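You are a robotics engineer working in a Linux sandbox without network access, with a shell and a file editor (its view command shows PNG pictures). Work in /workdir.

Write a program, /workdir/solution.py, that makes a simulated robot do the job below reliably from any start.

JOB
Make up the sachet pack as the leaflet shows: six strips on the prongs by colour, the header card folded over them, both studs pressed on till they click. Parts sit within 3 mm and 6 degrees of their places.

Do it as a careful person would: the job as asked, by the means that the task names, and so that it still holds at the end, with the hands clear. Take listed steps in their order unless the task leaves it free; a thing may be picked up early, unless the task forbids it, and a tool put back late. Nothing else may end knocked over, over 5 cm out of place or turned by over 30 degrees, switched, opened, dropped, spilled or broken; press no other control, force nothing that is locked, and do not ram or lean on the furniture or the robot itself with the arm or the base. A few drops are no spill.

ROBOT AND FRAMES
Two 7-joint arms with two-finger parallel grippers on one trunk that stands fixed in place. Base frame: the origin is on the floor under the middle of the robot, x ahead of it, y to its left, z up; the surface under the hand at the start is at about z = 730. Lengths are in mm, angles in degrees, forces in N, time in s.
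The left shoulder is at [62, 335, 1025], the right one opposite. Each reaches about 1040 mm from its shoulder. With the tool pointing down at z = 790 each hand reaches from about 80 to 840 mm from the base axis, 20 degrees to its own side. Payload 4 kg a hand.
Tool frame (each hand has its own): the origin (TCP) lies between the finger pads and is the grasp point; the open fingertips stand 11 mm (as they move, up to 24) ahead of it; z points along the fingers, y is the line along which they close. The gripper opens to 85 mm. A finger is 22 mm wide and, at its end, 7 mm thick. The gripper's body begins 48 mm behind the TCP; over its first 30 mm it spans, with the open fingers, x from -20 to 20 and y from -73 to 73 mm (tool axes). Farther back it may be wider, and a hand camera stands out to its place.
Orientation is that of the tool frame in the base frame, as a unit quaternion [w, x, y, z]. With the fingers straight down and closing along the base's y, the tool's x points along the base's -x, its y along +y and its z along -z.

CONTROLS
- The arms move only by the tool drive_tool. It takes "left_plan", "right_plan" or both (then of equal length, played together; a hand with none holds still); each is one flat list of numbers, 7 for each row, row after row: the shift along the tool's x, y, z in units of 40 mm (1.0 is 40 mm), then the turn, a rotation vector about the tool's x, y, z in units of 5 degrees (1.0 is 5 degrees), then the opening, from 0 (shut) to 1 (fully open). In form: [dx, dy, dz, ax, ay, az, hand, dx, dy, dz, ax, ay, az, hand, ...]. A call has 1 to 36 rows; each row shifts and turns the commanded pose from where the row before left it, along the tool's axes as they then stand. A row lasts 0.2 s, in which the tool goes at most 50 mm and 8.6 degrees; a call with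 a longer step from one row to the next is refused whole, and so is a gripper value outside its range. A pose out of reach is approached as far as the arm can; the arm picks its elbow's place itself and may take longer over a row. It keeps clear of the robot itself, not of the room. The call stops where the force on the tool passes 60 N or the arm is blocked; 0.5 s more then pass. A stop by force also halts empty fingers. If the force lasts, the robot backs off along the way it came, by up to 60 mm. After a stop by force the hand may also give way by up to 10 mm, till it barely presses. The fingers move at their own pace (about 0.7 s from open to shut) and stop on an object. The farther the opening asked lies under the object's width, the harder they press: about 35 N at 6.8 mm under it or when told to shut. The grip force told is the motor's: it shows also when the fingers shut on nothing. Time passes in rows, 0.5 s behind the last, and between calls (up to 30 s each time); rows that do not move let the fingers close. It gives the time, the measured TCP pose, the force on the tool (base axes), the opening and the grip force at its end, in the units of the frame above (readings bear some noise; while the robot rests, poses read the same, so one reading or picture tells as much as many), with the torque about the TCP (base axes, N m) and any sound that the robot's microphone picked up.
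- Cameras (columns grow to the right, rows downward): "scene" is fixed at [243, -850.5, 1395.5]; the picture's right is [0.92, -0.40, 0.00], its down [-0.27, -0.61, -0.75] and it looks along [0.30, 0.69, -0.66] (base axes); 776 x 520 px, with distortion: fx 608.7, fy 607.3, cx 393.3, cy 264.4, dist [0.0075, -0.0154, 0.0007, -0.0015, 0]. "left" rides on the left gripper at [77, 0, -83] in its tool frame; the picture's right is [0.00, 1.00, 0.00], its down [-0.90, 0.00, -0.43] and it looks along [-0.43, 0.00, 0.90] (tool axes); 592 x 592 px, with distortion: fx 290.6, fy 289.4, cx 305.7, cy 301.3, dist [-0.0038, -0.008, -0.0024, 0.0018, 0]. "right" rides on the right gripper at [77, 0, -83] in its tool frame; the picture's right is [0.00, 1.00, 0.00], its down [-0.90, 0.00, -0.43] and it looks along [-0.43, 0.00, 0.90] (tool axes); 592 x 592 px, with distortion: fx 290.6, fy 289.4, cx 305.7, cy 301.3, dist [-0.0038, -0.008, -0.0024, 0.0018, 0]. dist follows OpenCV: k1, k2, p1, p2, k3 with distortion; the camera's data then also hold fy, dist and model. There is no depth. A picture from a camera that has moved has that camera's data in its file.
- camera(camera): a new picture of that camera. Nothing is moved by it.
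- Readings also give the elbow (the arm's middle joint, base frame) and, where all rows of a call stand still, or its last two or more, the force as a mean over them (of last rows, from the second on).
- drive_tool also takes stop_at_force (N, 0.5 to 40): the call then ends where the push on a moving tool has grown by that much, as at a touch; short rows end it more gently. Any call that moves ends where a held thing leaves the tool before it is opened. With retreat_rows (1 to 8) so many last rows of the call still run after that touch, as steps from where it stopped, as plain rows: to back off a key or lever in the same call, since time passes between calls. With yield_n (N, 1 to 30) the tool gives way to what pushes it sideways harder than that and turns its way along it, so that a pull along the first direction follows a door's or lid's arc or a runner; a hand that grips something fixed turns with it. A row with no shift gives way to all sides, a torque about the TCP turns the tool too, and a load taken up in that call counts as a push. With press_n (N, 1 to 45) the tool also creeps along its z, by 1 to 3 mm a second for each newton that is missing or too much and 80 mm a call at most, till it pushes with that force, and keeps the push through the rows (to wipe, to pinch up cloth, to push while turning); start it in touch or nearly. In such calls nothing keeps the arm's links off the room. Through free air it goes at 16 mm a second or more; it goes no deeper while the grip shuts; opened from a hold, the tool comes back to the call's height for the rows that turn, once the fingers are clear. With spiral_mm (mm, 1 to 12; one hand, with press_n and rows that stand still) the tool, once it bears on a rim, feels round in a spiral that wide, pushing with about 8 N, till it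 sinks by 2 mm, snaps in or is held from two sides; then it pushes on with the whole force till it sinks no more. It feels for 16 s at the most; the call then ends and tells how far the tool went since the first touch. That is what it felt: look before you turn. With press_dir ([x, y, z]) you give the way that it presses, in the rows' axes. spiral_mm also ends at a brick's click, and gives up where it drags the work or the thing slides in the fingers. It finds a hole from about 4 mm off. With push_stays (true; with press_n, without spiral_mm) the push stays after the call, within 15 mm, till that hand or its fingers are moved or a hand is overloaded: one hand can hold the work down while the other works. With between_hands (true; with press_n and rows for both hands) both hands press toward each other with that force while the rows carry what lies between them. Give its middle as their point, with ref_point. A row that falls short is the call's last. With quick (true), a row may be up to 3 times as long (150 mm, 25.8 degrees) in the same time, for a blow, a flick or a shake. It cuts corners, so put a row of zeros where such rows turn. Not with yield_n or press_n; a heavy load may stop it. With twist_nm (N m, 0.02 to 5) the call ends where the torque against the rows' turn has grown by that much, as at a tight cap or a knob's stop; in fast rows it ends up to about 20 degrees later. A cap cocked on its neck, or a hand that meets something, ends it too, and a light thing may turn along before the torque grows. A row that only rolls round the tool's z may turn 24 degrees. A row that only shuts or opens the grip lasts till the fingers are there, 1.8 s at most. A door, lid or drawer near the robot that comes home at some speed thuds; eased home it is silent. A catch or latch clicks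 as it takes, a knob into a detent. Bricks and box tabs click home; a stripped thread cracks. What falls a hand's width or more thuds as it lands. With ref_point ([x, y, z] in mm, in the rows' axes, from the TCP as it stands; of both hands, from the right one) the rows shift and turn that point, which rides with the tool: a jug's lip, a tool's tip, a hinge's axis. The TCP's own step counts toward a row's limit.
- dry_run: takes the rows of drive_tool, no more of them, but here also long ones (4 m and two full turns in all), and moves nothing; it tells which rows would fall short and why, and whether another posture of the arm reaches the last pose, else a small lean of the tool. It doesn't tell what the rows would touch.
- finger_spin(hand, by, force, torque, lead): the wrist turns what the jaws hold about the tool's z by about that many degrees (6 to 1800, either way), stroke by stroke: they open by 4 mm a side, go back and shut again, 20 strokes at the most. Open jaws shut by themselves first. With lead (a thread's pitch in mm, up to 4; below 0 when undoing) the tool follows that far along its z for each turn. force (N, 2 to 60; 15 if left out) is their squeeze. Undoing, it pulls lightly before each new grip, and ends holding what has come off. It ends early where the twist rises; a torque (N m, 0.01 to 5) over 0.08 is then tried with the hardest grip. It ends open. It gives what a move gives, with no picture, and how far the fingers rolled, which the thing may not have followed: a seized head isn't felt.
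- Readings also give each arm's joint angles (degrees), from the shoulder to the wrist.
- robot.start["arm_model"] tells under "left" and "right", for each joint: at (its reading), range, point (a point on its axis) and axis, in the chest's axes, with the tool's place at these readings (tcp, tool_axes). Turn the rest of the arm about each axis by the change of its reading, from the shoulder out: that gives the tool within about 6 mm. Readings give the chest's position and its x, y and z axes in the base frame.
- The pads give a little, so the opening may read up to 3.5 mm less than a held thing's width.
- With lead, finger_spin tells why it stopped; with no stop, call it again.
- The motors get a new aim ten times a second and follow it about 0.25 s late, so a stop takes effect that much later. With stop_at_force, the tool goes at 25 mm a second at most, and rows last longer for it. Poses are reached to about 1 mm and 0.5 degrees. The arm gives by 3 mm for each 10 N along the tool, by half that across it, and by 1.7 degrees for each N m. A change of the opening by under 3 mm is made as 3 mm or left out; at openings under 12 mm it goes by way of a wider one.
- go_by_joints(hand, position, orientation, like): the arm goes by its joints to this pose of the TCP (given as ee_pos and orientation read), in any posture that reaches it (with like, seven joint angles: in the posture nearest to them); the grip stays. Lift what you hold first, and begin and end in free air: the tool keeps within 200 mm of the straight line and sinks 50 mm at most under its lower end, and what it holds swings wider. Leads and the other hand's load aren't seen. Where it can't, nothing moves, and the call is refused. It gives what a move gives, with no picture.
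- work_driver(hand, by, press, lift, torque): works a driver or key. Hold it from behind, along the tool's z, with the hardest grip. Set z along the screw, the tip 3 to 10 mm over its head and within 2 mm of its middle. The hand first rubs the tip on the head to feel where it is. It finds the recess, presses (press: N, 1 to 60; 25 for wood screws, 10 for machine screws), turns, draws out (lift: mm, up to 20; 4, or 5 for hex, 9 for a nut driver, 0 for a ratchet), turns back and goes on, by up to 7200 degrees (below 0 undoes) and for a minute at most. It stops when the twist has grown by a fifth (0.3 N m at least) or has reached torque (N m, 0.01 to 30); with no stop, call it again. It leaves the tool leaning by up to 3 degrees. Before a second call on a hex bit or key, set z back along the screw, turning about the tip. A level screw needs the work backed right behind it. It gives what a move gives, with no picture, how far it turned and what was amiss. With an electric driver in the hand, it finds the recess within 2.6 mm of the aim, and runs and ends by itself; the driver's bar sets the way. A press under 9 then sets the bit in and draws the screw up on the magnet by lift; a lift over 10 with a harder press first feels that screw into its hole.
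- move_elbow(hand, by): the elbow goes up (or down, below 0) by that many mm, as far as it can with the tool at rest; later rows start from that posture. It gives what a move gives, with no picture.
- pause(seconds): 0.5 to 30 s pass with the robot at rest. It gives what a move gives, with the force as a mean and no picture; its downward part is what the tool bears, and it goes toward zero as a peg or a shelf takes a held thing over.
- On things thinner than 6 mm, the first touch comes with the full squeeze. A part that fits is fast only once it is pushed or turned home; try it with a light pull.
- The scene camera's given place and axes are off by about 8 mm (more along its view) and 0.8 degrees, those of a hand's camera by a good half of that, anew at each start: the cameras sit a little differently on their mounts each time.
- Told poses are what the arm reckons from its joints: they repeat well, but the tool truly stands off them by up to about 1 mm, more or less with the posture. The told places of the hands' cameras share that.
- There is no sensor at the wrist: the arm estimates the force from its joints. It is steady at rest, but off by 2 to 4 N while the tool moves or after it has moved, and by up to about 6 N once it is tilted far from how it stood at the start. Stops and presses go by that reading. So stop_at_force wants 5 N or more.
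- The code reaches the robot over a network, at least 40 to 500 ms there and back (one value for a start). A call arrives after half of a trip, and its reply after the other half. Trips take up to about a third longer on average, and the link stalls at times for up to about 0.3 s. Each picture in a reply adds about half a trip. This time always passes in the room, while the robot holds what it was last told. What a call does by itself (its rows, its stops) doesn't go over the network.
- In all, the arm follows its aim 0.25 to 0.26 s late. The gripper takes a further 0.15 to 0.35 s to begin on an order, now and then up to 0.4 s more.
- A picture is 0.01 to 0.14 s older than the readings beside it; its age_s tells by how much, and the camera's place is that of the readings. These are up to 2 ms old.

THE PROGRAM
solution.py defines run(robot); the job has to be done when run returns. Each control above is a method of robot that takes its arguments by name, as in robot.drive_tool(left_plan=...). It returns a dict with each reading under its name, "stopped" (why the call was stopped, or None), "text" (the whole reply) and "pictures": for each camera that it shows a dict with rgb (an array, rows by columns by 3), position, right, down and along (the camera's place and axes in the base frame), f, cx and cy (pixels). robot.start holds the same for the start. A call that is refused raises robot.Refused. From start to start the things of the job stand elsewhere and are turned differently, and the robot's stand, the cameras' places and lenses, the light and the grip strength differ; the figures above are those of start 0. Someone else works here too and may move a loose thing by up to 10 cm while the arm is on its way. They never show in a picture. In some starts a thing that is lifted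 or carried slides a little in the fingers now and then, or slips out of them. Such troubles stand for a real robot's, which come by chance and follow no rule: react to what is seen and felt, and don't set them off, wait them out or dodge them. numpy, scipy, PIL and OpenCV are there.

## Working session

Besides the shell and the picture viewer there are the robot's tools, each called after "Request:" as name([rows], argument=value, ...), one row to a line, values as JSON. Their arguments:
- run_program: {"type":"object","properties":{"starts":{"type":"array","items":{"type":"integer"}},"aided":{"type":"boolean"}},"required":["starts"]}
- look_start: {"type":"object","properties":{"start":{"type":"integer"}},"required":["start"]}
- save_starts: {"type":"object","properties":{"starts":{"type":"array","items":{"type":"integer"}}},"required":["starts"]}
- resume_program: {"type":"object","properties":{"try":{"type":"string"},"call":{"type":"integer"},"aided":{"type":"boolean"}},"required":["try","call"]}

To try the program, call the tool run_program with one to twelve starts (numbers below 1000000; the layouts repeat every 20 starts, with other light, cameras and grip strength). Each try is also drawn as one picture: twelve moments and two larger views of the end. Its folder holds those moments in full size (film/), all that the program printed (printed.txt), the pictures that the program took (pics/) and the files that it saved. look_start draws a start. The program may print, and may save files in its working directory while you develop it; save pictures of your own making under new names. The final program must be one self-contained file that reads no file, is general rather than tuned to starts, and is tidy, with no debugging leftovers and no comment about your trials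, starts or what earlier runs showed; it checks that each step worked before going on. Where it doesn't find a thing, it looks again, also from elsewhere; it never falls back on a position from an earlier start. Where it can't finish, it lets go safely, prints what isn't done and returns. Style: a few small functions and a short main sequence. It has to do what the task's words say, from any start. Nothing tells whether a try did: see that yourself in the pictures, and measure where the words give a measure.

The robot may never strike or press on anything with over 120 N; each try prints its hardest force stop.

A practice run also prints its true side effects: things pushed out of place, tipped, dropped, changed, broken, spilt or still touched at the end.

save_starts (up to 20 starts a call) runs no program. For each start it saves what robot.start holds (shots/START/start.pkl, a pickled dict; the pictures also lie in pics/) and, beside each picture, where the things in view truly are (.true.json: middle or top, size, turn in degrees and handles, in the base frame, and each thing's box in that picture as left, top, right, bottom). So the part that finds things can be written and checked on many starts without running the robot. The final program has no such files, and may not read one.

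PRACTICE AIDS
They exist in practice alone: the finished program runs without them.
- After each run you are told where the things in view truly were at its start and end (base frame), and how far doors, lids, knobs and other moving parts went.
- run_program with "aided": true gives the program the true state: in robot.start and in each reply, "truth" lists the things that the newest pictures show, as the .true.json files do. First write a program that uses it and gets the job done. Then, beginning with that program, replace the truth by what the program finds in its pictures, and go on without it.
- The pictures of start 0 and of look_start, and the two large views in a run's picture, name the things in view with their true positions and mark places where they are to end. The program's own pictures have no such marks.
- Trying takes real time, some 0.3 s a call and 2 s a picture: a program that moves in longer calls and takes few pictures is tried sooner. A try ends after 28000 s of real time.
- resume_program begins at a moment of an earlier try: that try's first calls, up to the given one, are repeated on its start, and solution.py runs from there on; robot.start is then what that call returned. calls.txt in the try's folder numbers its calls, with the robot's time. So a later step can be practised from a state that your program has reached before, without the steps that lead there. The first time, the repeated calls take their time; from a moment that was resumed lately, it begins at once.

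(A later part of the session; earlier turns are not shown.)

Request:
run_program(starts=[3,9,12,4], aided=true)

```text
start 3: the program ran to its end; ended at 284 s after 198 calls; force stops 0; side effects: none; picture: runs/012_start3/film.png
truly, at the start (base frame, mm): pepper strip middle [450.0, -105.0, 754.0], turned -90.0 degrees; pepper strip middle [450.0, -423.0, 754.0], turned -90.0 degrees; turmeric strip middle [450.0, -37.0, 754.0], turned -90.0 degrees; turmeric strip middle [450.0, -491.0, 754.0], turned -90.0 degrees; chilli strip middle [450.0, 31.0, 754.0], turned -90.0 degrees; chilli strip middle [450.0, -355.0, 754.0], turned -90.0 degrees; fastener stud middle [557.0, -64.0, 746.0], turned -53.0 degrees; fastener stud middle [566.0, -301.0, 746.0], turned -44.0 degrees; second sachet of the other chilli strip middle [402.0, -355.0, 754.0], turned to 0.0 degrees (shut -60.0, open 60.0); second sachet of the other pepper strip middle [402.0, -423.0, 754.0], turned to 0.0 degrees (shut -60.0, open 60.0); header card middle [476.0, -230.0, 764.0], turned -90.0 degrees; header card spine middle [501.0, -230.0, 755.0], turned to -0.0 degrees (shut 90.0, open 0.0); third sachet of the other chilli strip middle [362.0, -355.0, 754.0], turned to -0.0 degrees (shut -60.0, open 60.0); header card front middle [526.0, -230.0, 755.0], turned to -0.0 degrees (shut 90.0, open 0.0); third sachet of the other pepper strip middle [362.0, -423.0, 754.0], turned to -0.0 degrees (shut -60.0, open 60.0); second sachet of the other turmeric strip middle [402.0, -491.0, 754.0], turned to 0.0 degrees (shut -60.0, open 60.0)
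truly, at the end (base frame, mm): pepper strip middle [460.0, -205.0, 757.0], turned -89.0 degrees; pepper strip middle [460.0, -257.0, 757.0], turned -90.0 degrees; turmeric strip middle [460.0, -204.0, 761.0], turned -90.0 degrees; turmeric strip middle [461.0, -257.0, 761.0], turned -89.0 degrees; chilli strip middle [460.0, -203.0, 765.0], turned -91.0 degrees; chilli strip middle [460.0, -257.0, 765.0], turned -90.0 degrees; fastener stud middle [480.0, -204.0, 776.0], turned -54.0 degrees; fastener stud middle [480.0, -256.0, 776.0], turned -44.0 degrees; header card front middle [474.0, -230.0, 769.0], turned to 81.0 degrees (shut 90.0, open 0.0); header card spine middle [493.0, -230.0, 762.0], turned to 97.6 degrees (shut 90.0, open 0.0); header card middle [476.0, -230.0, 764.0], turned -90.0 degrees; second sachet of the other chilli strip middle [412.0, -257.0, 765.0], turned to 0.0 degrees (shut -60.0, open 60.0); second sachet of the first chilli strip middle [412.0, -203.0, 765.0], turned to 0.0 degrees (shut -60.0, open 60.0); second sachet of the other turmeric strip middle [412.0, -257.0, 761.0], turned to 0.0 degrees (shut -60.0, open 60.0); second sachet of the first turmeric strip middle [412.0, -204.0, 761.0], turned to 0.0 degrees (shut -60.0, open 60.0); second sachet of the first pepper strip middle [412.0, -206.0, 757.0], turned to 0.0 degrees (shut -60.0, open 60.0)
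truly, parts that move: second sachet of the other chilli strip turns from -60 (shut) to 60 (open) degrees: 0 at the start, -0.5 to 58.6 on the way, 0 at the end; second sachet of the other pepper strip turns from -60 (shut) to 60 (open) degrees: 0 at the start, -0.2 to 57.8 on the way, 0 at the end; header card spine turns from 90 (shut) to 0 (open) degrees: -0 at the start, -0 to 97.6 on the way, 97.6 at the end; third sachet of the other chilli strip turns from -60 (shut) to 60 (open) degrees: -0 at the start, -0 to 16.4 on the way, 16.4 at the end; header card front turns from 90 (shut) to 0 (open) degrees: -0 at the start, -0 to 83.8 on the way, 81 at the end; third sachet of the other pepper strip turns from -60 (shut) to 60 (open) degrees: -0 at the start, -9.9 to 16.2 on the way, -0 at the end; second sachet of the other turmeric strip turns from -60 (shut) to 60 (open) degrees: 0 at the start, -0.5 to 57.9 on the way, 0 at the end; kitchen scale tare button slides from 0 (shut) to 2 (open) mm: -0 at the start, -0 to -0 on the way, -0 at the end
, -231.0, 764.0], -89.0, 1), ('spine', 97.5)]
press t 223.1 p [ 478.9 -177.2  787. ] ypr [ -0.2  -0.4 -50.1] f [-0.2  3.4  6.4] tq [-0.47, -0.05, 0.03] op 0.0 gf 22.7 stop None []
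      [('front', 83.8), ('card', [476.0, -231.0, 764.0], -90.0, 0), ('spine', 97.5)]
a t 226.9 p [ 476.1 -255.4  829.8] ypr [0.2 0.5 0.2] f [0.5 0.4 0.1] tq [0.16, 0.31, 0.02] op 32.1 gf 0.0 stop None []
      [('front', 83.7), ('card', [476.0, -231.0, 764.0], -90.0, 0), ('spine', 97.5)]
sover rel [ 0.1 -0.9 83.4] at [566.0, -301.0, 746.0] -44.0 0 op 28.1 0.1 [] None
snear rel [ 0.5  0.4 39.7] at [566.0, -301.0, 746.0] -44.0 0 op 28.1 0.1 [] None
sgrip rel [-0.1 -1.1 21.9] at [566.0, -302.0, 746.0] -44.0 1 op 14.9 42.0 [] None
sabove rel [ 0.3 -1.2 21.6] at [479.0, -258.0, 800.0] -43.0 1 op 14.9 41.4 [] None
on t 245.2 p [ 480.3 -256.1  800.4] ypr [-0.3  0.2  0.3] f [1.9 1.5 1.2] tq [0.14, 0.19, 0.2] op 14.9 gf 41.8 stop None []
pressed t 246.6 p [ 480.5 -255.8  797.2] ypr [-0.3  0.1  0.2] f [-1.6  0.6 19.2] tq [0.07, 0.19, 0.26] op 14.9 gf 42.0 stop None ['heard: snap']
      [('stud', [481.0, -257.0, 776.0], 1), ('front', 83.5), ('card', [477.0, -231.0, 764.0], -90.0, 0), ('spine', 97.5)]
      [('stud', [481.0, -257.0, 776.0], 0), ('front', 83.7), ('card', [477.0, -231.0, 764.0], -90.0, 0), ('spine', 97.5)]
      [('stud', [480.0, -256.0, 776.0], 0), ('front', 81.3), ('card', [476.0, -230.0, 764.0], -90.0, 0), ('spine', 97.3)]
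sover rel [ 0.7  0.8 82.9] at [557.0, -64.0, 746.0] -53.0 0 op 28.9 0.1 [] None
snear rel [ 0.1 -0.1 39.2] at [557.0, -64.0, 746.0] -53.0 0 op 28.9 0.1 [] None
sgrip rel [ 0.6 -0.9 22.1] at [557.0, -65.0, 746.0] -54.0 0 op 14.9 41.5 [] None
sabove rel [ 0.5 -1.  22.4] at [480.0, -205.0, 801.0] -54.0 1 op 14.9 42.1 [] None
on t 276.1 p [ 479.8 -203.4  800.4] ypr [0.  0.2 0.1] f [ 1.1 -0.2  2.1] tq [0.32, 0.09, 0.09] op 14.9 gf 41.5 stop None []
pressed t 277.5 p [ 480.7 -203.   797.7] ypr [ 0.   0.  -0.2] f [-2.3 -2.8 18.8] tq [0.18, 0.34, 0.13] op 14.9 gf 42.1 stop None ['heard: snap']
      [('stud', [480.0, -204.0, 776.0], 0), ('stud', [480.0, -256.0, 776.0], 0), ('front', 81.5), ('card', [476.0, -230.0, 764.0], -90.0, 0), ('spine', 97.5)]
      [('stud', [480.0, -204.0, 776.0], 0), ('stud', [480.0, -256.0, 776.0], 0), ('front', 81.0), ('card', [476.0, -230.0, 764.0], -90.0, 0), ('spine', 97.6)]
      [('stud', [480.0, -204.0, 776.0], 0), ('stud', [480.0, -256.0, 776.0], 0), ('front', 81.0), ('spine', 97.6), ('card', [476.0, -230.0, 764.0], -90.0, 0)]

start 9: the program ran to its end; ended at 236 s after 198 calls; force stops 0; side effects: none; picture: runs/012_start9/film.png
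truly, at the start (base frame, mm): pepper strip middle [450.0, -105.0, 754.0], turned -90.0 degrees; pepper strip middle [450.0, -423.0, 754.0], turned -90.0 degrees; turmeric strip middle [450.0, -37.0, 754.0], turned -90.0 degrees; turmeric strip middle [450.0, -491.0, 754.0], turned -90.0 degrees; chilli strip middle [450.0, 31.0, 754.0], turned -90.0 degrees; chilli strip middle [450.0, -355.0, 754.0], turned -90.0 degrees; fastener stud middle [527.0, -80.0, 746.0], turned 92.0 degrees; fastener stud middle [555.0, -364.0, 746.0], turned -128.0 degrees; second sachet of the first chilli strip middle [402.0, 31.0, 754.0], turned to 0.0 degrees (shut -60.0, open 60.0); kitchen scale tare button middle [564.0, 395.0, 779.0], slid to -0.0 (shut 0.0, open 2.0); third sachet of the first chilli strip middle [362.0, 31.0, 754.0], turned to -0.0 degrees (shut -60.0, open 60.0); second sachet of the other chilli strip middle [402.0, -355.0, 754.0], turned to 0.0 degrees (shut -60.0, open 60.0); third sachet of the other chilli strip middle [362.0, -355.0, 754.0], turned to -0.0 degrees (shut -60.0, open 60.0); second sachet of the first turmeric strip middle [402.0, -37.0, 754.0], turned to 0.0 degrees (shut -60.0, open 60.0); last sachet of the first chilli strip middle [322.0, 31.0, 754.0], turned to 0.0 degrees (shut -60.0, open 60.0); header card middle [476.0, -230.0, 764.0], turned -90.0 degrees
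truly, at the end (base frame, mm): pepper strip middle [461.0, -204.0, 757.0], turned -90.0 degrees; pepper strip middle [460.0, -255.0, 757.0], turned -90.0 degrees; turmeric strip middle [461.0, -203.0, 761.0], turned -90.0 degrees; turmeric strip middle [461.0, -256.0, 761.0], turned -90.0 degrees; chilli strip middle [460.0, -204.0, 765.0], turned -90.0 degrees; chilli strip middle [460.0, -256.0, 765.0], turned -90.0 degrees; fastener stud middle [545.0, -152.0, 746.0], turned 94.0 degrees; fastener stud middle [480.0, -256.0, 776.0], turned -127.0 degrees; header card front middle [474.0, -230.0, 769.0], turned to 81.2 degrees (shut 90.0, open 0.0); header card spine middle [493.0, -230.0, 762.0], turned to 97.3 degrees (shut 90.0, open 0.0); header card middle [476.0, -230.0, 764.0], turned -90.0 degrees; second sachet of the other chilli strip middle [412.0, -256.0, 765.0], turned to 0.0 degrees (shut -60.0, open 60.0); second sachet of the first chilli strip middle [412.0, -204.0, 765.0], turned to 0.0 degrees (shut -60.0, open 60.0); second sachet of the other turmeric strip middle [412.0, -256.0, 761.0], turned to 0.0 degrees (shut -60.0, open 60.0); second sachet of the first turmeric strip middle [412.0, -203.0, 761.0], turned to 0.0 degrees (shut -60.0, open 60.0); second sachet of the first pepper strip middle [412.0, -204.0, 757.0], turned to 0.0 degrees (shut -60.0, open 60.0)
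truly, parts that move: second sachet of the first chilli strip turns from -60 (shut) to 60 (open) degrees: 0 at the start, -6.3 to 58.3 on the way, 0 at the end; kitchen scale tare button slides from 0 (shut) to 2 (open) mm: -0 at the start, -0 to -0 on the way, -0 at the end; third sachet of the first chilli strip turns from -60 (shut) to 60 (open) degrees: -0 at the start, -10.1 to 16.2 on the way, -0 at the end; second sachet of the other chilli strip turns from -60 (shut) to 60 (open) degrees: 0 at the start, -0.4 to 58.6 on the way, 0 at the end; third sachet of the other chilli strip turns from -60 (shut) to 60 (open) degrees: -0 at the start, -0 to 16.5 on the way, 16.5 at the end; second sachet of the first turmeric strip turns from -60 (shut) to 60 (open) degrees: 0 at the start, -5.8 to 58.3 on the way, 0 at the end; last sachet of the first chilli strip turns from -60 (shut) to 60 (open) degrees: 0 at the start, 0 to 3.3 on the way, 3.3 at the end; second sachet of the other pepper strip turns from -60 (shut) to 60 (open) degrees: 0 at the start, 0 to 58.3 on the way, 0 at the end
.8 -2.9  2.6] tq [0.37, 0.04, 0.0] op 0.0 gf 23.8 stop None []
      [('front', 76.4), ('card', [476.0, -230.0, 764.0], -89.0, 1), ('spine', 97.5)]
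press t 183.9 p [ 478.5 -176.4  788. ] ypr [  0.2  -0.2 -50.1] f [ 1.7 -2.4  5. ] tq [0.58, 0.12, 0.15] op 0.0 gf 23.4 stop None []
      [('front', 83.1), ('card', [476.0, -230.0, 764.0], -89.0, 0), ('spine', 97.5)]
a t 187.3 p [ 475.9 -255.7  829.9] ypr [-0.2  0.   0.1] f [-1.8 -1.   0.7] tq [0.21, 0.04, -0.09] op 32.1 gf 0.1 stop None []
      [('front', 83.6), ('card', [476.0, -230.0, 764.0], -89.0, 0), ('spine', 97.5)]
sover rel [-0.4 -0.2 82.8] at [555.0, -364.0, 746.0] -128.0 0 op 28.0 0.1 [] None
snear rel [ 0.2 -0.3 39. ] at [555.0, -364.0, 746.0] -128.0 0 op 28.0 0.1 [] None
sgrip rel [ 0.4 -0.2 22.1] at [555.0, -365.0, 746.0] -127.0 0 op 14.8 42.6 [] None
sabove rel [ 0.4  0.1 21.9] at [479.0, -256.0, 800.0] -127.0 1 op 14.8 42.9 [] None
on t 202.1 p [ 481.1 -256.2  800.5] ypr [ 0.3 -0.2  0.1] f [-2.3 -0.4  2.1] tq [0.08, 0.04, -0.12] op 14.8 gf 42.7 stop None []
pressed t 203.4 p [ 481.3 -256.5  797.8] ypr [ 0.5 -0.3 -0. ] f [-6.3 -1.8 18.9] tq [0.16, 0.16, -0.15] op 14.8 gf 43.2 stop None ['heard: snap']
      [('stud', [481.0, -256.0, 776.0], 1), ('front', 83.4), ('card', [476.0, -230.0, 764.0], -89.0, 0), ('spine', 97.5)]
      [('stud', [480.0, -256.0, 776.0], 0), ('front', 83.6), ('card', [476.0, -230.0, 764.0], -90.0, 0), ('spine', 97.5)]
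      [('stud', [480.0, -256.0, 776.0], 0), ('front', 81.2), ('spine', 97.3), ('card', [476.0, -230.0, 764.0], -90.0, 0)]
sover rel [ 0.2 -1.2 82.3] at [527.0, -80.0, 746.0] 92.0 0 op 28.8 0.1 [] None
snear rel [-11.9 -64.9  40.3] at [540.0, -145.0, 746.0] 94.0 0 op 28.8 0.0 [] None
sgrip rel [-3.7 -8.  29.2] at [546.0, -151.0, 746.0] 94.0 0 op 0.0 31.3 [] None
sabove rel [  0.3 -52.3  46.1] at [480.0, -256.0, 776.0] -127.0 0 op 0.0 31.1 [] None
on t 229.1 p [ 480.5 -204.7  800.4] ypr [-0.1  0.1 -0.2] f [-0.9 -1.2  3.8] tq [0.25, 0.13, -0.12] op 0.0 gf 31.4 stop None []
pressed t 230.3 p [ 480.6 -204.7  799.9] ypr [-0.1 -0.  -0.2] f [-4.5 -2.7 19.1] tq [0.22, 0.22, -0.11] op 0.0 gf 33.3 stop None []
      [('stud', [480.0, -256.0, 776.0], 0), ('front', 81.2), ('card', [476.0, -230.0, 764.0], -90.0, 0), ('spine', 97.3)]
      [('stud', [480.0, -256.0, 776.0], 0), ('front', 81.2), ('spine', 97.3), ('card', [476.0, -230.0, 764.0], -90.0, 0)]
      [('stud', [480.0, -256.0, 776.0], 0), ('front', 81.2), ('spine', 97.3), ('card', [476.0, -230.0, 764.0], -90.0, 0)]

start 12: the program ran to its end; ended at 229 s after 198 calls; force stops 0; side effects: none; picture: runs/012_start12/film.png
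truly, at the start (base frame, mm): pepper strip middle [450.0, -205.0, 754.0], turned -90.0 degrees; pepper strip middle [450.0, -523.0, 754.0], turned -90.0 degrees; turmeric strip middle [450.0, -137.0, 754.0], turned -90.0 degrees; turmeric strip middle [450.0, -591.0, 754.0], turned -90.0 degrees; chilli strip middle [450.0, -69.0, 754.0], turned -90.0 degrees; chilli strip middle [450.0, -455.0, 754.0], turned -90.0 degrees; fastener stud middle [548.0, -198.0, 746.0], turned 92.0 degrees; fastener stud middle [551.0, -446.0, 746.0], turned -135.0 degrees; second sachet of the first chilli strip middle [402.0, -69.0, 754.0], turned to 0.0 degrees (shut -60.0, open 60.0); third sachet of the first chilli strip middle [362.0, -69.0, 754.0], turned to -0.0 degrees (shut -60.0, open 60.0); last sachet of the first chilli strip middle [322.0, -69.0, 754.0], turned to 0.0 degrees (shut -60.0, open 60.0); second sachet of the first turmeric strip middle [402.0, -137.0, 754.0], turned to 0.0 degrees (shut -60.0, open 60.0); header card middle [476.0, -330.0, 764.0], turned -90.0 degrees; header card spine middle [501.0, -330.0, 755.0], turned to -0.0 degrees (shut 90.0, open 0.0); third sachet of the first turmeric strip middle [362.0, -137.0, 754.0], turned to -0.0 degrees (shut -60.0, open 60.0); header card front middle [526.0, -330.0, 755.0], turned to -0.0 degrees (shut 90.0, open 0.0)
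truly, at the end (base frame, mm): pepper strip middle [461.0, -303.0, 757.0], turned -90.0 degrees; pepper strip middle [460.0, -355.0, 757.0], turned -90.0 degrees; turmeric strip middle [460.0, -303.0, 761.0], turned -90.0 degrees; turmeric strip middle [459.0, -356.0, 761.0], turned -90.0 degrees; chilli strip middle [461.0, -303.0, 765.0], turned -90.0 degrees; chilli strip middle [460.0, -355.0, 765.0], turned -90.0 degrees; fastener stud middle [480.0, -304.0, 776.0], turned 93.0 degrees; fastener stud middle [480.0, -356.0, 776.0], turned -135.0 degrees; header card front middle [474.0, -329.0, 769.0], turned to 81.1 degrees (shut 90.0, open 0.0); header card spine middle [493.0, -330.0, 762.0], turned to 97.5 degrees (shut 90.0, open 0.0); header card middle [476.0, -330.0, 764.0], turned -91.0 degrees; second sachet of the first chilli strip middle [413.0, -303.0, 765.0], turned to 0.0 degrees (shut -60.0, open 60.0); second sachet of the other chilli strip middle [412.0, -355.0, 765.0], turned to 0.0 degrees (shut -60.0, open 60.0); second sachet of the first turmeric strip middle [412.0, -303.0, 761.0], turned to 0.0 degrees (shut -60.0, open 60.0); second sachet of the other turmeric strip middle [411.0, -355.0, 761.0], turned to 0.0 degrees (shut -60.0, open 60.0); second sachet of the first pepper strip middle [412.0, -304.0, 757.0], turned to 0.0 degrees (shut -60.0, open 60.0)
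truly, parts that move: second sachet of the first chilli strip turns from -60 (shut) to 60 (open) degrees: 0 at the start, -6.5 to 58.6 on the way, 0 at the end; third sachet of the first chilli strip turns from -60 (shut) to 60 (open) degrees: -0 at the start, -10.2 to 16.4 on the way, -0 at the end; last sachet of the first chilli strip turns from -60 (shut) to 60 (open) degrees: 0 at the start, 0 to 3.4 on the way, 3.4 at the end; second sachet of the first turmeric strip turns from -60 (shut) to 60 (open) degrees: 0 at the start, -6.3 to 58 on the way, 0 at the end; header card spine turns from 90 (shut) to 0 (open) degrees: -0 at the start, -0 to 97.7 on the way, 97.5 at the end; third sachet of the first turmeric strip turns from -60 (shut) to 60 (open) degrees: -0 at the start, -9.8 to 16.2 on the way, -0 at the end; header card front turns from 90 (shut) to 0 (open) degrees: -0 at the start, -0 to 83.8 on the way, 81.1 at the end; kitchen scale tare button slides from 0 (shut) to 2 (open) mm: -0 at the start, -0 to -0 on the way, -0 at the end
], -89.0, 0), ('spine', 97.7)]
press t 180.8 p [ 478.5 -276.1  787.5] ypr [ -0.3  -0.1 -50.2] f [-1.6  4.9  5. ] tq [-0.38, -0.21, 0.07] op 0.0 gf 27.3 stop None []
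      [('front', 83.8), ('card', [476.0, -330.0, 764.0], -89.0, 0), ('spine', 97.5)]
a t 183.8 p [ 476.4 -356.3  829.4] ypr [0.1 0.6 0.1] f [-1.5  0.2  0.7] tq [-0.01, -0.26, -0.23] op 31.9 gf 0.0 stop None []
      [('front', 83.7), ('card', [476.0, -331.0, 764.0], -90.0, 1), ('spine', 97.5)]
sover rel [ 0.7  0.7 83.3] at [551.0, -446.0, 746.0] -135.0 0 op 28.1 0.1 [] None
snear rel [-1.1 -0.1 39.1] at [551.0, -446.0, 746.0] -135.0 0 op 28.1 0.1 [] None
sgrip rel [ 1.4 -0.2 22.2] at [551.0, -447.0, 746.0] -136.0 1 op 14.9 35.7 [] None
sabove rel [ 1.4 -0.3 22.2] at [478.0, -356.0, 799.0] -136.0 0 op 14.9 35.6 [] None
on t 196.7 p [ 480.7 -356.3  800.7] ypr [0.  0.2 0.1] f [1.1 1.  3. ] tq [-0.2, -0.21, -0.11] op 14.9 gf 36.0 stop None []
pressed t 197.9 p [ 481.2 -356.5  798. ] ypr [0.  0.1 0. ] f [-0.5 -0.3 18. ] tq [-0.06, -0.06, -0.1] op 14.9 gf 35.6 stop None ['heard: snap']
      [('stud', [480.0, -356.0, 776.0], 1), ('front', 83.5), ('card', [476.0, -330.0, 764.0], -91.0, 0), ('spine', 97.5)]
      [('stud', [480.0, -356.0, 776.0], 1), ('front', 83.7), ('card', [476.0, -330.0, 764.0], -91.0, 1), ('spine', 97.5)]
      [('stud', [480.0, -356.0, 776.0], 0), ('front', 81.1), ('card', [476.0, -330.0, 764.0], -91.0, 0), ('spine', 97.4)]
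sover rel [-0.3 -0.2 84.1] at [548.0, -198.0, 746.0] 92.0 0 op 28.8 0.1 [] None
snear rel [-0.5 -0.3 39.8] at [548.0, -198.0, 746.0] 92.0 0 op 28.8 0.0 [] None
sgrip rel [ 1.   0.1 21.1] at [548.0, -198.0, 746.0] 93.0 0 op 14.9 36.3 [] None
sabove rel [ 0.4  0.2 20.7] at [479.0, -304.0, 802.0] 93.0 1 op 14.9 35.7 [] None
on t 222.5 p [ 480.8 -304.4  800.9] ypr [-0.  -0.2  0.1] f [-0.7  0.4  0.8] tq [-0.04, -0.2, -0.15] op 14.9 gf 35.4 stop None []
pressed t 223.6 p [ 481.  -303.4  796.8] ypr [ 0.  -0.2 -0.2] f [-3.4 -0.4 19.1] tq [-0.23, -0.07, -0.1] op 14.9 gf 35.7 stop None ['heard: snap']
      [('stud', [480.0, -304.0, 776.0], 0), ('stud', [480.0, -356.0, 776.0], 0), ('front', 81.5), ('card', [476.0, -330.0, 764.0], -91.0, 0), ('spine', 97.4)]
      [('stud', [480.0, -304.0, 776.0], 0), ('stud', [480.0, -356.0, 776.0], 0), ('front', 81.1), ('card', [476.0, -330.0, 764.0], -91.0, 0), ('spine', 97.5)]
      [('stud', [480.0, -304.0, 776.0], 0), ('stud', [480.0, -356.0, 776.0], 0), ('front', 81.1), ('spine', 97.5), ('card', [476.0, -330.0, 764.0], -91.0, 0)]

start 4: the program ran to its end; ended at 240 s after 198 calls; force stops 0; side effects: none; picture: runs/012_start4/film.png
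truly, at the start (base frame, mm): pepper strip middle [450.0, -55.0, 754.0], turned -90.0 degrees; pepper strip middle [450.0, -373.0, 754.0], turned -90.0 degrees; turmeric strip middle [450.0, 13.0, 754.0], turned -90.0 degrees; turmeric strip middle [450.0, -441.0, 754.0], turned -90.0 degrees; chilli strip middle [450.0, 81.0, 754.0], turned -90.0 degrees; chilli strip middle [450.0, -305.0, 754.0], turned -90.0 degrees; fastener stud middle [530.0, -61.0, 746.0], turned 168.0 degrees; fastener stud middle [563.0, -294.0, 746.0], turned 14.0 degrees; second sachet of the first chilli strip middle [402.0, 81.0, 754.0], turned to 0.0 degrees (shut -60.0, open 60.0); second sachet of the first turmeric strip middle [402.0, 13.0, 754.0], turned to 0.0 degrees (shut -60.0, open 60.0); third sachet of the first chilli strip middle [362.0, 81.0, 754.0], turned to -0.0 degrees (shut -60.0, open 60.0); third sachet of the first turmeric strip middle [362.0, 13.0, 754.0], turned to -0.0 degrees (shut -60.0, open 60.0); last sachet of the first chilli strip middle [322.0, 81.0, 754.0], turned to 0.0 degrees (shut -60.0, open 60.0); second sachet of the first pepper strip middle [402.0, -55.0, 754.0], turned to 0.0 degrees (shut -60.0, open 60.0); header card middle [476.0, -180.0, 764.0], turned -90.0 degrees; last sachet of the first turmeric strip middle [322.0, 13.0, 754.0], turned to 0.0 degrees (shut -60.0, open 60.0)
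truly, at the end (base frame, mm): pepper strip middle [461.0, -154.0, 757.0], turned -90.0 degrees; pepper strip middle [460.0, -206.0, 757.0], turned -90.0 degrees; turmeric strip middle [461.0, -154.0, 761.0], turned -90.0 degrees; turmeric strip middle [460.0, -207.0, 761.0], turned -90.0 degrees; chilli strip middle [460.0, -154.0, 765.0], turned -90.0 degrees; chilli strip middle [460.0, -207.0, 765.0], turned -90.0 degrees; fastener stud middle [480.0, -154.0, 776.0], turned 167.0 degrees; fastener stud middle [480.0, -206.0, 776.0], turned 14.0 degrees; header card front middle [474.0, -180.0, 769.0], turned to 81.0 degrees (shut 90.0, open 0.0); header card spine middle [493.0, -180.0, 762.0], turned to 97.6 degrees (shut 90.0, open 0.0); header card middle [476.0, -180.0, 764.0], turned -90.0 degrees; second sachet of the other chilli strip middle [412.0, -207.0, 765.0], turned to 0.0 degrees (shut -60.0, open 60.0); second sachet of the first chilli strip middle [412.0, -154.0, 765.0], turned to 0.0 degrees (shut -60.0, open 60.0); second sachet of the first turmeric strip middle [412.0, -154.0, 761.0], turned to 0.0 degrees (shut -60.0, open 60.0); second sachet of the other turmeric strip middle [412.0, -207.0, 761.0], turned to 0.0 degrees (shut -60.0, open 60.0); second sachet of the first pepper strip middle [412.0, -154.0, 757.0], turned to 0.0 degrees (shut -60.0, open 60.0)
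truly, parts that move: second sachet of the first chilli strip turns from -60 (shut) to 60 (open) degrees: 0 at the start, -8.4 to 58.4 on the way, 0 at the end; second sachet of the first turmeric strip turns from -60 (shut) to 60 (open) degrees: 0 at the start, -7.4 to 58.6 on the way, 0 at the end; third sachet of the first chilli strip turns from -60 (shut) to 60 (open) degrees: -0 at the start, -9.8 to 16.3 on the way, -0 at the end; third sachet of the first turmeric strip turns from -60 (shut) to 60 (open) degrees: -0 at the start, -9.7 to 16.4 on the way, -0 at the end; last sachet of the first chilli strip turns from -60 (shut) to 60 (open) degrees: 0 at the start, 0 to 3.4 on the way, 3.4 at the end; second sachet of the first pepper strip turns from -60 (shut) to 60 (open) degrees: 0 at the start, -3.1 to 58.3 on the way, 0 at the end; last sachet of the first turmeric strip turns from -60 (shut) to 60 (open) degrees: 0 at the start, 0 to 3.4 on the way, 0 at the end; kitchen scale tare button slides from 0 (shut) to 2 (open) mm: -0 at the start, -0 to -0 on the way, -0 at the end
764.0], -89.0, 1), ('spine', 97.5)]
press t 186.2 p [ 479.1 -126.3  787.7] ypr [ -0.2  -0.2 -50.6] f [-0.4  1.2  5.3] tq [-0.19, 0.11, 0.17] op 0.0 gf 32.0 stop None []
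      [('front', 83.6), ('card', [476.0, -180.0, 764.0], -89.0, 0), ('spine', 97.5)]
a t 189.7 p [ 475.3 -206.2  829.9] ypr [-0.6 -0.  -0.1] f [0.4 2.1 1.8] tq [-0.2, 0.15, -0.03] op 31.9 gf 0.1 stop None []
      [('front', 83.7), ('card', [476.0, -180.0, 764.0], -89.0, 0), ('spine', 97.5)]
sover rel [-0.7  0.1 82.8] at [563.0, -294.0, 746.0] 14.0 0 op 28.0 0.0 [] None
snear rel [ 0.5 -0.8 39.1] at [563.0, -294.0, 746.0] 14.0 0 op 28.0 0.0 [] None
sgrip rel [-0.2 -0.4 21.9] at [563.0, -295.0, 746.0] 14.0 0 op 14.8 39.7 [] None
sabove rel [ 0.1  0.5 21.4] at [480.0, -206.0, 800.0] 14.0 0 op 14.8 39.9 [] None
on t 205.6 p [ 480.1 -206.1  800.3] ypr [-0.2  0.2 -0.1] f [1.3 2.5 1. ] tq [-0.31, 0.21, 0.02] op 14.8 gf 40.0 stop None []
pressed t 206.9 p [ 480.6 -206.2  797.6] ypr [-0.2 -0.  -0.2] f [-2.5  2.2 18.7] tq [-0.55, 0.37, 0.05] op 14.8 gf 40.1 stop None ['heard: snap']
      [('stud', [481.0, -206.0, 776.0], 0), ('front', 83.5), ('card', [476.0, -180.0, 764.0], -89.0, 0), ('spine', 97.5)]
      [('stud', [481.0, -206.0, 776.0], 0), ('front', 83.7), ('card', [476.0, -180.0, 764.0], -90.0, 0), ('spine', 97.5)]
      [('stud', [480.0, -206.0, 776.0], 0), ('front', 81.2), ('spine', 97.4), ('card', [476.0, -180.0, 764.0], -90.0, 0)]
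sover rel [ 0.8 -0.  83.2] at [530.0, -61.0, 746.0] 168.0 0 op 28.8 0.0 [] None
snear rel [-1.2 -0.3 39.2] at [530.0, -61.0, 746.0] 168.0 0 op 28.8 0.1 [] None
sgrip rel [ 0.6  0.1 21.7] at [530.0, -61.0, 746.0] 168.0 0 op 14.8 40.0 [] None
sabove rel [ 0.5  0.8 21.2] at [479.0, -154.0, 800.0] 168.0 0 op 14.8 39.6 [] None
on t 232.9 p [ 480.1 -153.5  800.6] ypr [-0.1 -0.  -0.5] f [-0.6  1.7  1. ] tq [-0.2, -0.16, -0.03] op 14.8 gf 39.9 stop None []
pressed t 234.2 p [ 480.6 -153.3  797.3] ypr [-0.1 -0.2 -0.5] f [-2.9  0.3 17.2] tq [-0.28, -0.01, -0.11] op 14.8 gf 40.4 stop None ['heard: snap']
      [('stud', [480.0, -154.0, 776.0], 0), ('stud', [480.0, -206.0, 776.0], 0), ('front', 81.4), ('card', [476.0, -180.0, 764.0], -90.0, 0), ('spine', 97.6)]
      [('stud', [480.0, -154.0, 776.0], 0), ('stud', [480.0, -206.0, 776.0], 0), ('front', 81.0), ('spine', 97.6), ('card', [476.0, -180.0, 764.0], -90.0, 0)]
      [('stud', [480.0, -154.0, 776.0], 0), ('stud', [480.0, -206.0, 776.0], 0), ('front', 81.0), ('spine', 97.6), ('card', [476.0, -180.0, 764.0], -90.0, 0)]
```

```bash
cd /workdir && ls . dev runs && cat dev/lib.py && cat dev/e8.py && cat dev/vis.py
```

```text
.:
dev
pics
runs
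shots
solution.py
start0
v

dev:
e1.py
e2.py
e3.py
e4.py
e5.py
e6.py
e7.py
e8.py
kin.py
lib.py
mont.py
vis.py

runs:
002_start0
003_start0
004_start0
005_start0
006_start0
007_start0
008_start0
009_start0
010_start0
011_start0
012_start12
012_start3
012_start4
012_start9
import pickle
import numpy as np
import cv2
from scipy.spatial.transform import Rotation as Rot

DOWN = np.diag([-1.0, 1.0, -1.0])

def orient(yaw=0.0, pitch=0.0, roll=0.0):
    """pitch>0: fingers point toward the robot (-x)"""
    return (Rot.from_euler('z', yaw, degrees=True) * Rot.from_euler('y', pitch, degrees=True) * Rot.from_euler('x', roll, degrees=True)).as_matrix() @ DOWN

class Arm:
    def __init__(s, robot, side):
        s.robot, s.side = robot, side
        s.last = robot.start
        s.grip = min(1.0, s.last[side + '_opening'] / 85)
        s.n = 0
    @property
    def p(s): return np.array(s.last[s.side + '_ee_pos'], float)
    @property
    def R(s):
        w, x, y, z = s.last[s.side + '_orientation']
        return Rot.from_quat([x, y, z, w]).as_matrix()
    @property
    def f(s): return np.array(s.last[s.side + '_force'], float)
    @property
    def opening(s): return s.last[s.side + '_opening']
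    def rows(s, way, step=40, turn=7.5):
        p, R = s.p, s.R
        out = []
        for q, Q in way:
            q = np.array(q, float)
            rv = Rot.from_matrix(R.T @ Q).as_rotvec(degrees=True)
            n = max(1, int(np.ceil(max(np.linalg.norm(q - p) / step, np.linalg.norm(rv) / turn))))
            d = (q - p) / n
            dR = Rot.from_rotvec(rv / n, degrees=True).as_matrix()
            for i in range(n):
                out.append([*(R.T @ d / 40), *(rv / n / 5), s.grip])
                R = R @ dR
            p = q
        return out
    def play(s, rows, **kw):
        for i in range(0, len(rows), 36):
            s.last = s.robot.drive_tool(**{s.side + '_plan': [float(v) for r in rows[i:i + 36] for v in r]}, **kw)
            if s.last['stopped']: break
        return s.last
    def go(s, p, R=None, step=40, turn=7.5, grip=None, **kw):
        if grip is not None: s.grip = grip / 85
        return s.play(s.rows([(p, s.R if R is None else R)], step, turn), **kw)
    def hand(s, mm, n=1):
        s.grip = mm / 85
        return s.play([[0] * 6 + [s.grip]] * n)
    def say(s, tag):
        e = Rot.from_matrix(s.R @ DOWN.T).as_euler('ZYX', degrees=True)
        l = s.last
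        print(tag, 't', l['time'], 'p', s.p, 'ypr', e.round(1), 'f', s.f, 'tq', l[s.side + '_wrist_torque'], 'op', s.opening, 'gf', l[s.side + '_finger_force'], 'stop', l['stopped'], [x for x in l['text'].split('\n') if not x.startswith(('left_', 'right_', 'time', 'chest', 'left joints', 'right joints'))])
    def shot(s, name, cam=None):
        r = s.robot.camera(camera=cam or s.side)
        pic = r['pictures'][cam or s.side]
        d = {k: v for k, v in r.items() if k != 'pictures'}
        d['pic'] = dict(pic, rgb=cv2.imencode('.png', pic['rgb'])[1])
        pickle.dump(d, open(name + '.pkl', 'wb'))
        return r

def things(r, name):
    t = r['truth']
    if isinstance(t, dict): t = t['things']
    return [x for x in t if x['name'] == name]
def show(r, pat):
    for t in r['truth']:
        if pat in t['name']: print('   ', {k: v for k, v in t.items() if k not in ('box', 'moves', 'axis', 'shut_open', 'size')})
def settle(a, p, R, tol=0.3, n=4):
    for i in range(n):
        e = np.array(p) - a.p
        if np.linalg.norm(e) < tol: break
        a.play(a.rows([(p, R)]))
        print('      settle', e.round(1), '->', (np.array(p) - a.p).round(1))
def card(r):
    o = []
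    for t in r['truth']:
        if t['name'] == 'header card': o.append(('card', t['centre'], t['yaw'], t['tilt']))
        elif t['name'].startswith('header card'): o.append((t['name'][12:], t['now']))
        elif 'stud' in t['name'] and t['centre'][2] > 748: o.append(('stud', t['centre'], t['tilt']))
    print('     ', o)
def near(r, name, p):
    T = things(r, name)
    if not T: return None
    return min(T, key=lambda t: np.hypot(t['centre'][0] - p[0], t['centre'][1] - p[1]))
def brief(tag, a, t):
    if t is None: print(tag, 'NONE'); return
    print(tag, 'rel', (a.R.T @ (np.array(t['centre']) - a.p)).round(1), 'at', t['centre'], t['yaw'], t['tilt'], 'op', a.opening, a.last['right_finger_force'], [x for x in a.last['text'].split('\n') if not x.startswith(('left_', 'right_', 'time', 'chest', 'left joints', 'right joints'))], a.last['stopped'])
def run(robot):
    a = Arm(robot, 'right'); l = Arm(robot, 'left')
    D = orient()
    l.go([400, 330, 1050], D); a.last = l.last
    a.go([430, -250, 1050], D)
    print(a.last['right_joint angles'])
    a.last = robot.go_by_joints(hand='right', position=[430, -250, 1050], orientation=[0, 0, 1, 0], like=[-30, 25, -65, 90, 22, 82, 143])
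    print(a.last['right_joint angles'], a.last['time'])
    r = a.shot('survey')
    cx, cy, _ = things(r, 'header card')[0]['centre']
    for i, (dx, dy, z, yaw) in enumerate([(20, 0, 920, 0), (20, 0, 830, 40), (20, 0, 830, -40), (20, 0, 830, -110), (20, 0, 830, 0), (70, 50, 830, 0), (70, -50, 830, 0)]):
        a.go([cx + dx, cy + dy, z], orient(yaw)); a.say('cal'); a.shot('cal%d' % i)
    jobs = [('pepper', 125, 26), ('pepper', -193, -26), ('turmeric', 193, 26), ('turmeric', -261, -26), ('chilli', 261, 26), ('chilli', -125, -26)]
    for k, (name, sy, py) in enumerate(jobs):
        layer = k // 2; name += ' strip'
        s0 = sx, sy = cx - 26, cy + sy
        a.grip = 42 / 85
        a.play(a.rows([([a.p[0], a.p[1], 840], D), ([sx + 10, sy, 840], D)]))
        t = near(a.shot('over%d' % k), name, s0); brief('over%d' % k, a, t)
        sx, sy, sz = t['centre']; sx -= 14
        a.go([sx, sy, sz + 36], D, step=15)
        t = near(a.shot('near%d' % k), name, s0); brief('near', a, t)
        sx, sy, sz = t['centre']; sx -= 14
        a.go([sx, sy, sz + 20], D, step=8)
        a.hand(32); a.hand(27)
        brief('grip', a, near(a.shot('grip%d' % k), name, a.p))
        px, py = cx + 4 - 34, cy + py
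        z0 = 757 + 4 * layer + 20
        a.play(a.rows([([sx, sy, 820], D), ([sx, sy, 915], D), ([px - 72, py, 915], D)], step=25))
        brief('high', a, near(a.shot('high%d' % k), name, a.p))
        a.play(a.rows([([px - 72, py, z0 + 113], D), ([px - 33, py, z0 + 82], D), ([px - 12, py, z0 + 50], D), ([px, py, 805], D)], step=15))
        t = near(a.shot('above%d' % k), name, a.p); brief('above', a, t)
        off = np.array(t['centre']) - a.p
        if np.linalg.norm(off - [14, 0, -20]) > 2.5:
            print('SLID'); a.shot('scene%d' % k, 'scene')
            if np.linalg.norm(off - [14, 0, -20]) > 15: return
            px -= off[0] - 14; z0 -= off[2] + 20
            a.go([px, py, a.p[2]], D)
        a.go([px, py, z0 + 1.5], D, step=4, stop_at_force=6)
        a.shot('down%d' % k)
        a.hand(38)
        a.go([px, py, 800], D, step=15); a.go([cx + 20, cy, 840], D, grip=85)
        r = a.shot('done%d' % k); brief('done', a, near(r, name, (px, py))); print(a.last['right_joint angles'])
    # fold
    H = orient(0, 0, 30)
    def edge(x, y, z): return np.array([cx + x, cy + y, z]) - H @ [-11, -7, 24]
    a.go(edge(-23, 26, 800), H, grip=0)
    a.go(edge(-23, 26, 771), H, step=10)
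    a.play([[0]*6+[a.grip]]*3, press_n=12, push_stays=True, press_dir=list(H.T @ [0, 0, -1])); a.say('hold'); print(a.last['right_joint angles'])
    l.last = a.last
    Q = orient(0, 0, -50)
    def tip(x, y, z): return np.array([cx + x, cy + y, z]) - Q @ [11, 42.5, 11]
    l.go(tip(20, 250, 950), Q, grip=85); l.say('l')
    l.go(tip(52, 90, 800), Q); l.say('l'); l.shot('L0')
    l.go(tip(52, 60, 767), Q, step=15); l.shot('L1')
    l.go(tip(52, 38, 748), Q, step=6, stop_at_force=8); l.say('under'); print(l.last['left_joint angles']); card(l.shot('L2'))
    r = 34
    l.play(l.rows([(tip(18 + r * np.cos(ph), 38, 755 + r * np.sin(ph) - 6.5), Q) for ph in np.radians(np.arange(10, 101, 10))], step=7)); l.say('100')
    l.play(l.rows([(tip(60, 38, 784), Q), (tip(70, 60, 790), Q)], step=7)); l.say('back'); card(l.shot('L3'))
    l.go(tip(70, 80, 830), Q, grip=0)
    def tip(x, y, z): return np.array([cx + x, cy + y, z]) - Q @ [11, 7, 24]
    l.go(tip(58, 50, 786), Q)
    l.go(tip(56, 39, 784), Q, step=10); l.say('in'); card(l.shot('L4'))
    way = [(tip(18 + 50 * np.cos(ph), 39, 745 + 50 * np.sin(ph)), Q) for ph in np.radians(np.arange(50, 91, 10))]
    way += [(tip(18 + 26 * np.cos(ph), 39, 769.5 + 26 * np.sin(ph)), Q) for ph in np.radians(np.arange(100, 181, 10))]
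    l.play(l.rows(way, step=4)); l.say('folded'); card(l.shot('L5'))
    l.play([[0]*6+[l.grip]]*3, press_n=7, push_stays=True, press_dir=list(Q.T @ [0, 0, -1])); l.say('press'); card(l.shot('L6'))
    a.last = l.last
    a.go(a.p + [-5, -5, 25], step=8); a.go([cx, cy - 26, 830], D, grip=85 * 0 + 32); a.say('a'); r = a.shot('folded'); card(r)
    a.go([cx, cy - 100, 900], D); r = a.shot('studs')
    S = sorted([t['centre'] for t in things(r, 'fastener stud')], key=lambda c: c[1])
    for k, py in enumerate((-26, 26)):
        if k == 1:
            a.go([cx + 40, cy + 60, 950], D); r = a.shot('studs1'); S = [0, [t['centre'] for t in things(r, 'fastener stud') if t['centre'][2] < 760][0]]
        s = S[k][:2]
        a.go([*s, 830], D, grip=28); t = near(a.shot('sover%d' % k), 'fastener stud', s); brief('sover', a, t); s = t['centre'][:2]
        a.go([*s, 785], D, step=15); t = near(a.shot('snear%d' % k), 'fastener stud', s); brief('snear', a, t); s = t['centre'][:2]
        a.go([*s, 767.5], D, step=5, stop_at_force=8); a.shot('sat%d' % k)
        a.hand(0); brief('sgrip', a, near(a.shot('sgrip%d' % k), 'fastener stud', a.p))
        a.go([*s, 830], D, step=20); a.shot('sup%d' % k)
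        a.go([cx + 4, cy + py, 822], D, step=25); t = near(a.shot('sabove%d' % k), 'fastener stud', a.p); brief('sabove', a, t)
        a.go([cx + 4, cy + py, 808], D, step=5)
        a.go([cx + 4, cy + py, 800], D, step=2, stop_at_force=8); a.say('on')
        a.play([[0]*6+[a.grip]]*3, press_n=20); a.say('pressed'); card(a.shot('sdown%d' % k))
        a.hand(26); a.go(a.p + [0, 0, 30], D, step=10); card(a.shot('sdone%d' % k))
        if k == 0:
            l.last = a.last
            l.go(l.p + [0, 5, 10], Q, step=4); l.go(l.p + [-20, 80, 80], Q); l.go([400, 330, 1050], D)
            a.last = l.last; card(a.shot('released'))
    a.go([cx + 20, cy, 840], D, grip=85); card(a.shot('end'))
import pickle, numpy as np, cv2
def load(f):
    d=pickle.load(open(f,'rb'))
    if 'pic' in d and d['pic']['rgb'].ndim<3: d['pic']['rgb']=cv2.imdecode(d['pic']['rgb'],1)
    return d
def K(p): return np.array([[p['f'],0,p['cx']],[0,p['fy'],p['cy']],[0,0,1.]])
def axes(p): return np.array([p['right'],p['down'],p['along']],float)
def project(p,X):
    X=np.asarray(X,float); c=(X-p['position'])@axes(p).T
    x,y=c[...,0]/c[...,2],c[...,1]/c[...,2]
    k1,k2,p1,p2,k3=p['dist']; r2=x*x+y*y
    g=1+k1*r2+k2*r2*r2+k3*r2**3
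    return np.stack([p['f']*(x*g+2*p1*x*y+p2*(r2+2*x*x))+p['cx'],p['fy']*(y*g+p1*(r2+2*y*y)+2*p2*x*y)+p['cy']],-1)
def ray(p,uv):
    n=cv2.undistortPoints(np.array(uv,float).reshape(-1,1,2),K(p),np.array(p['dist'],float)).reshape(-1,2)
    d=np.c_[n,np.ones(len(n))]@axes(p)
    return d/np.linalg.norm(d,axis=1,keepdims=True)
def onz(p,uv,z):
    d=ray(p,uv); return p['position']+d*((z-p['position'][2])/d[:,2:3])
def topview(p,x0,x1,y0,y1,z,s=8,grid=10):
    xs=np.arange(x0,x1,1/s); ys=np.arange(y0,y1,1/s)
    X=np.stack([*np.meshgrid(xs,ys,indexing='ij'),np.full((len(xs),len(ys)),z)],-1)
    uv=project(p,X).astype(np.float32)
    im=cv2.remap(p['rgb'],uv[...,0],uv[...,1],cv2.INTER_CUBIC)[:,:,::-1].copy()
    if grid:
        for x in range(int(np.ceil(x0/grid))*grid,int(x1),grid):
            r=int((x-x0)*s); im[r,::3]=(255,255,0); cv2.putText(im,str(x),(0,r),0,0.4,(255,255,0),1)
        for y in range(int(np.ceil(y0/grid))*grid,int(y1),grid):
            c=int((y-y0)*s); im[::3,c]=(255,255,0); cv2.putText(im,str(y),(c,12),0,0.4,(255,255,0),1)
    return im
```

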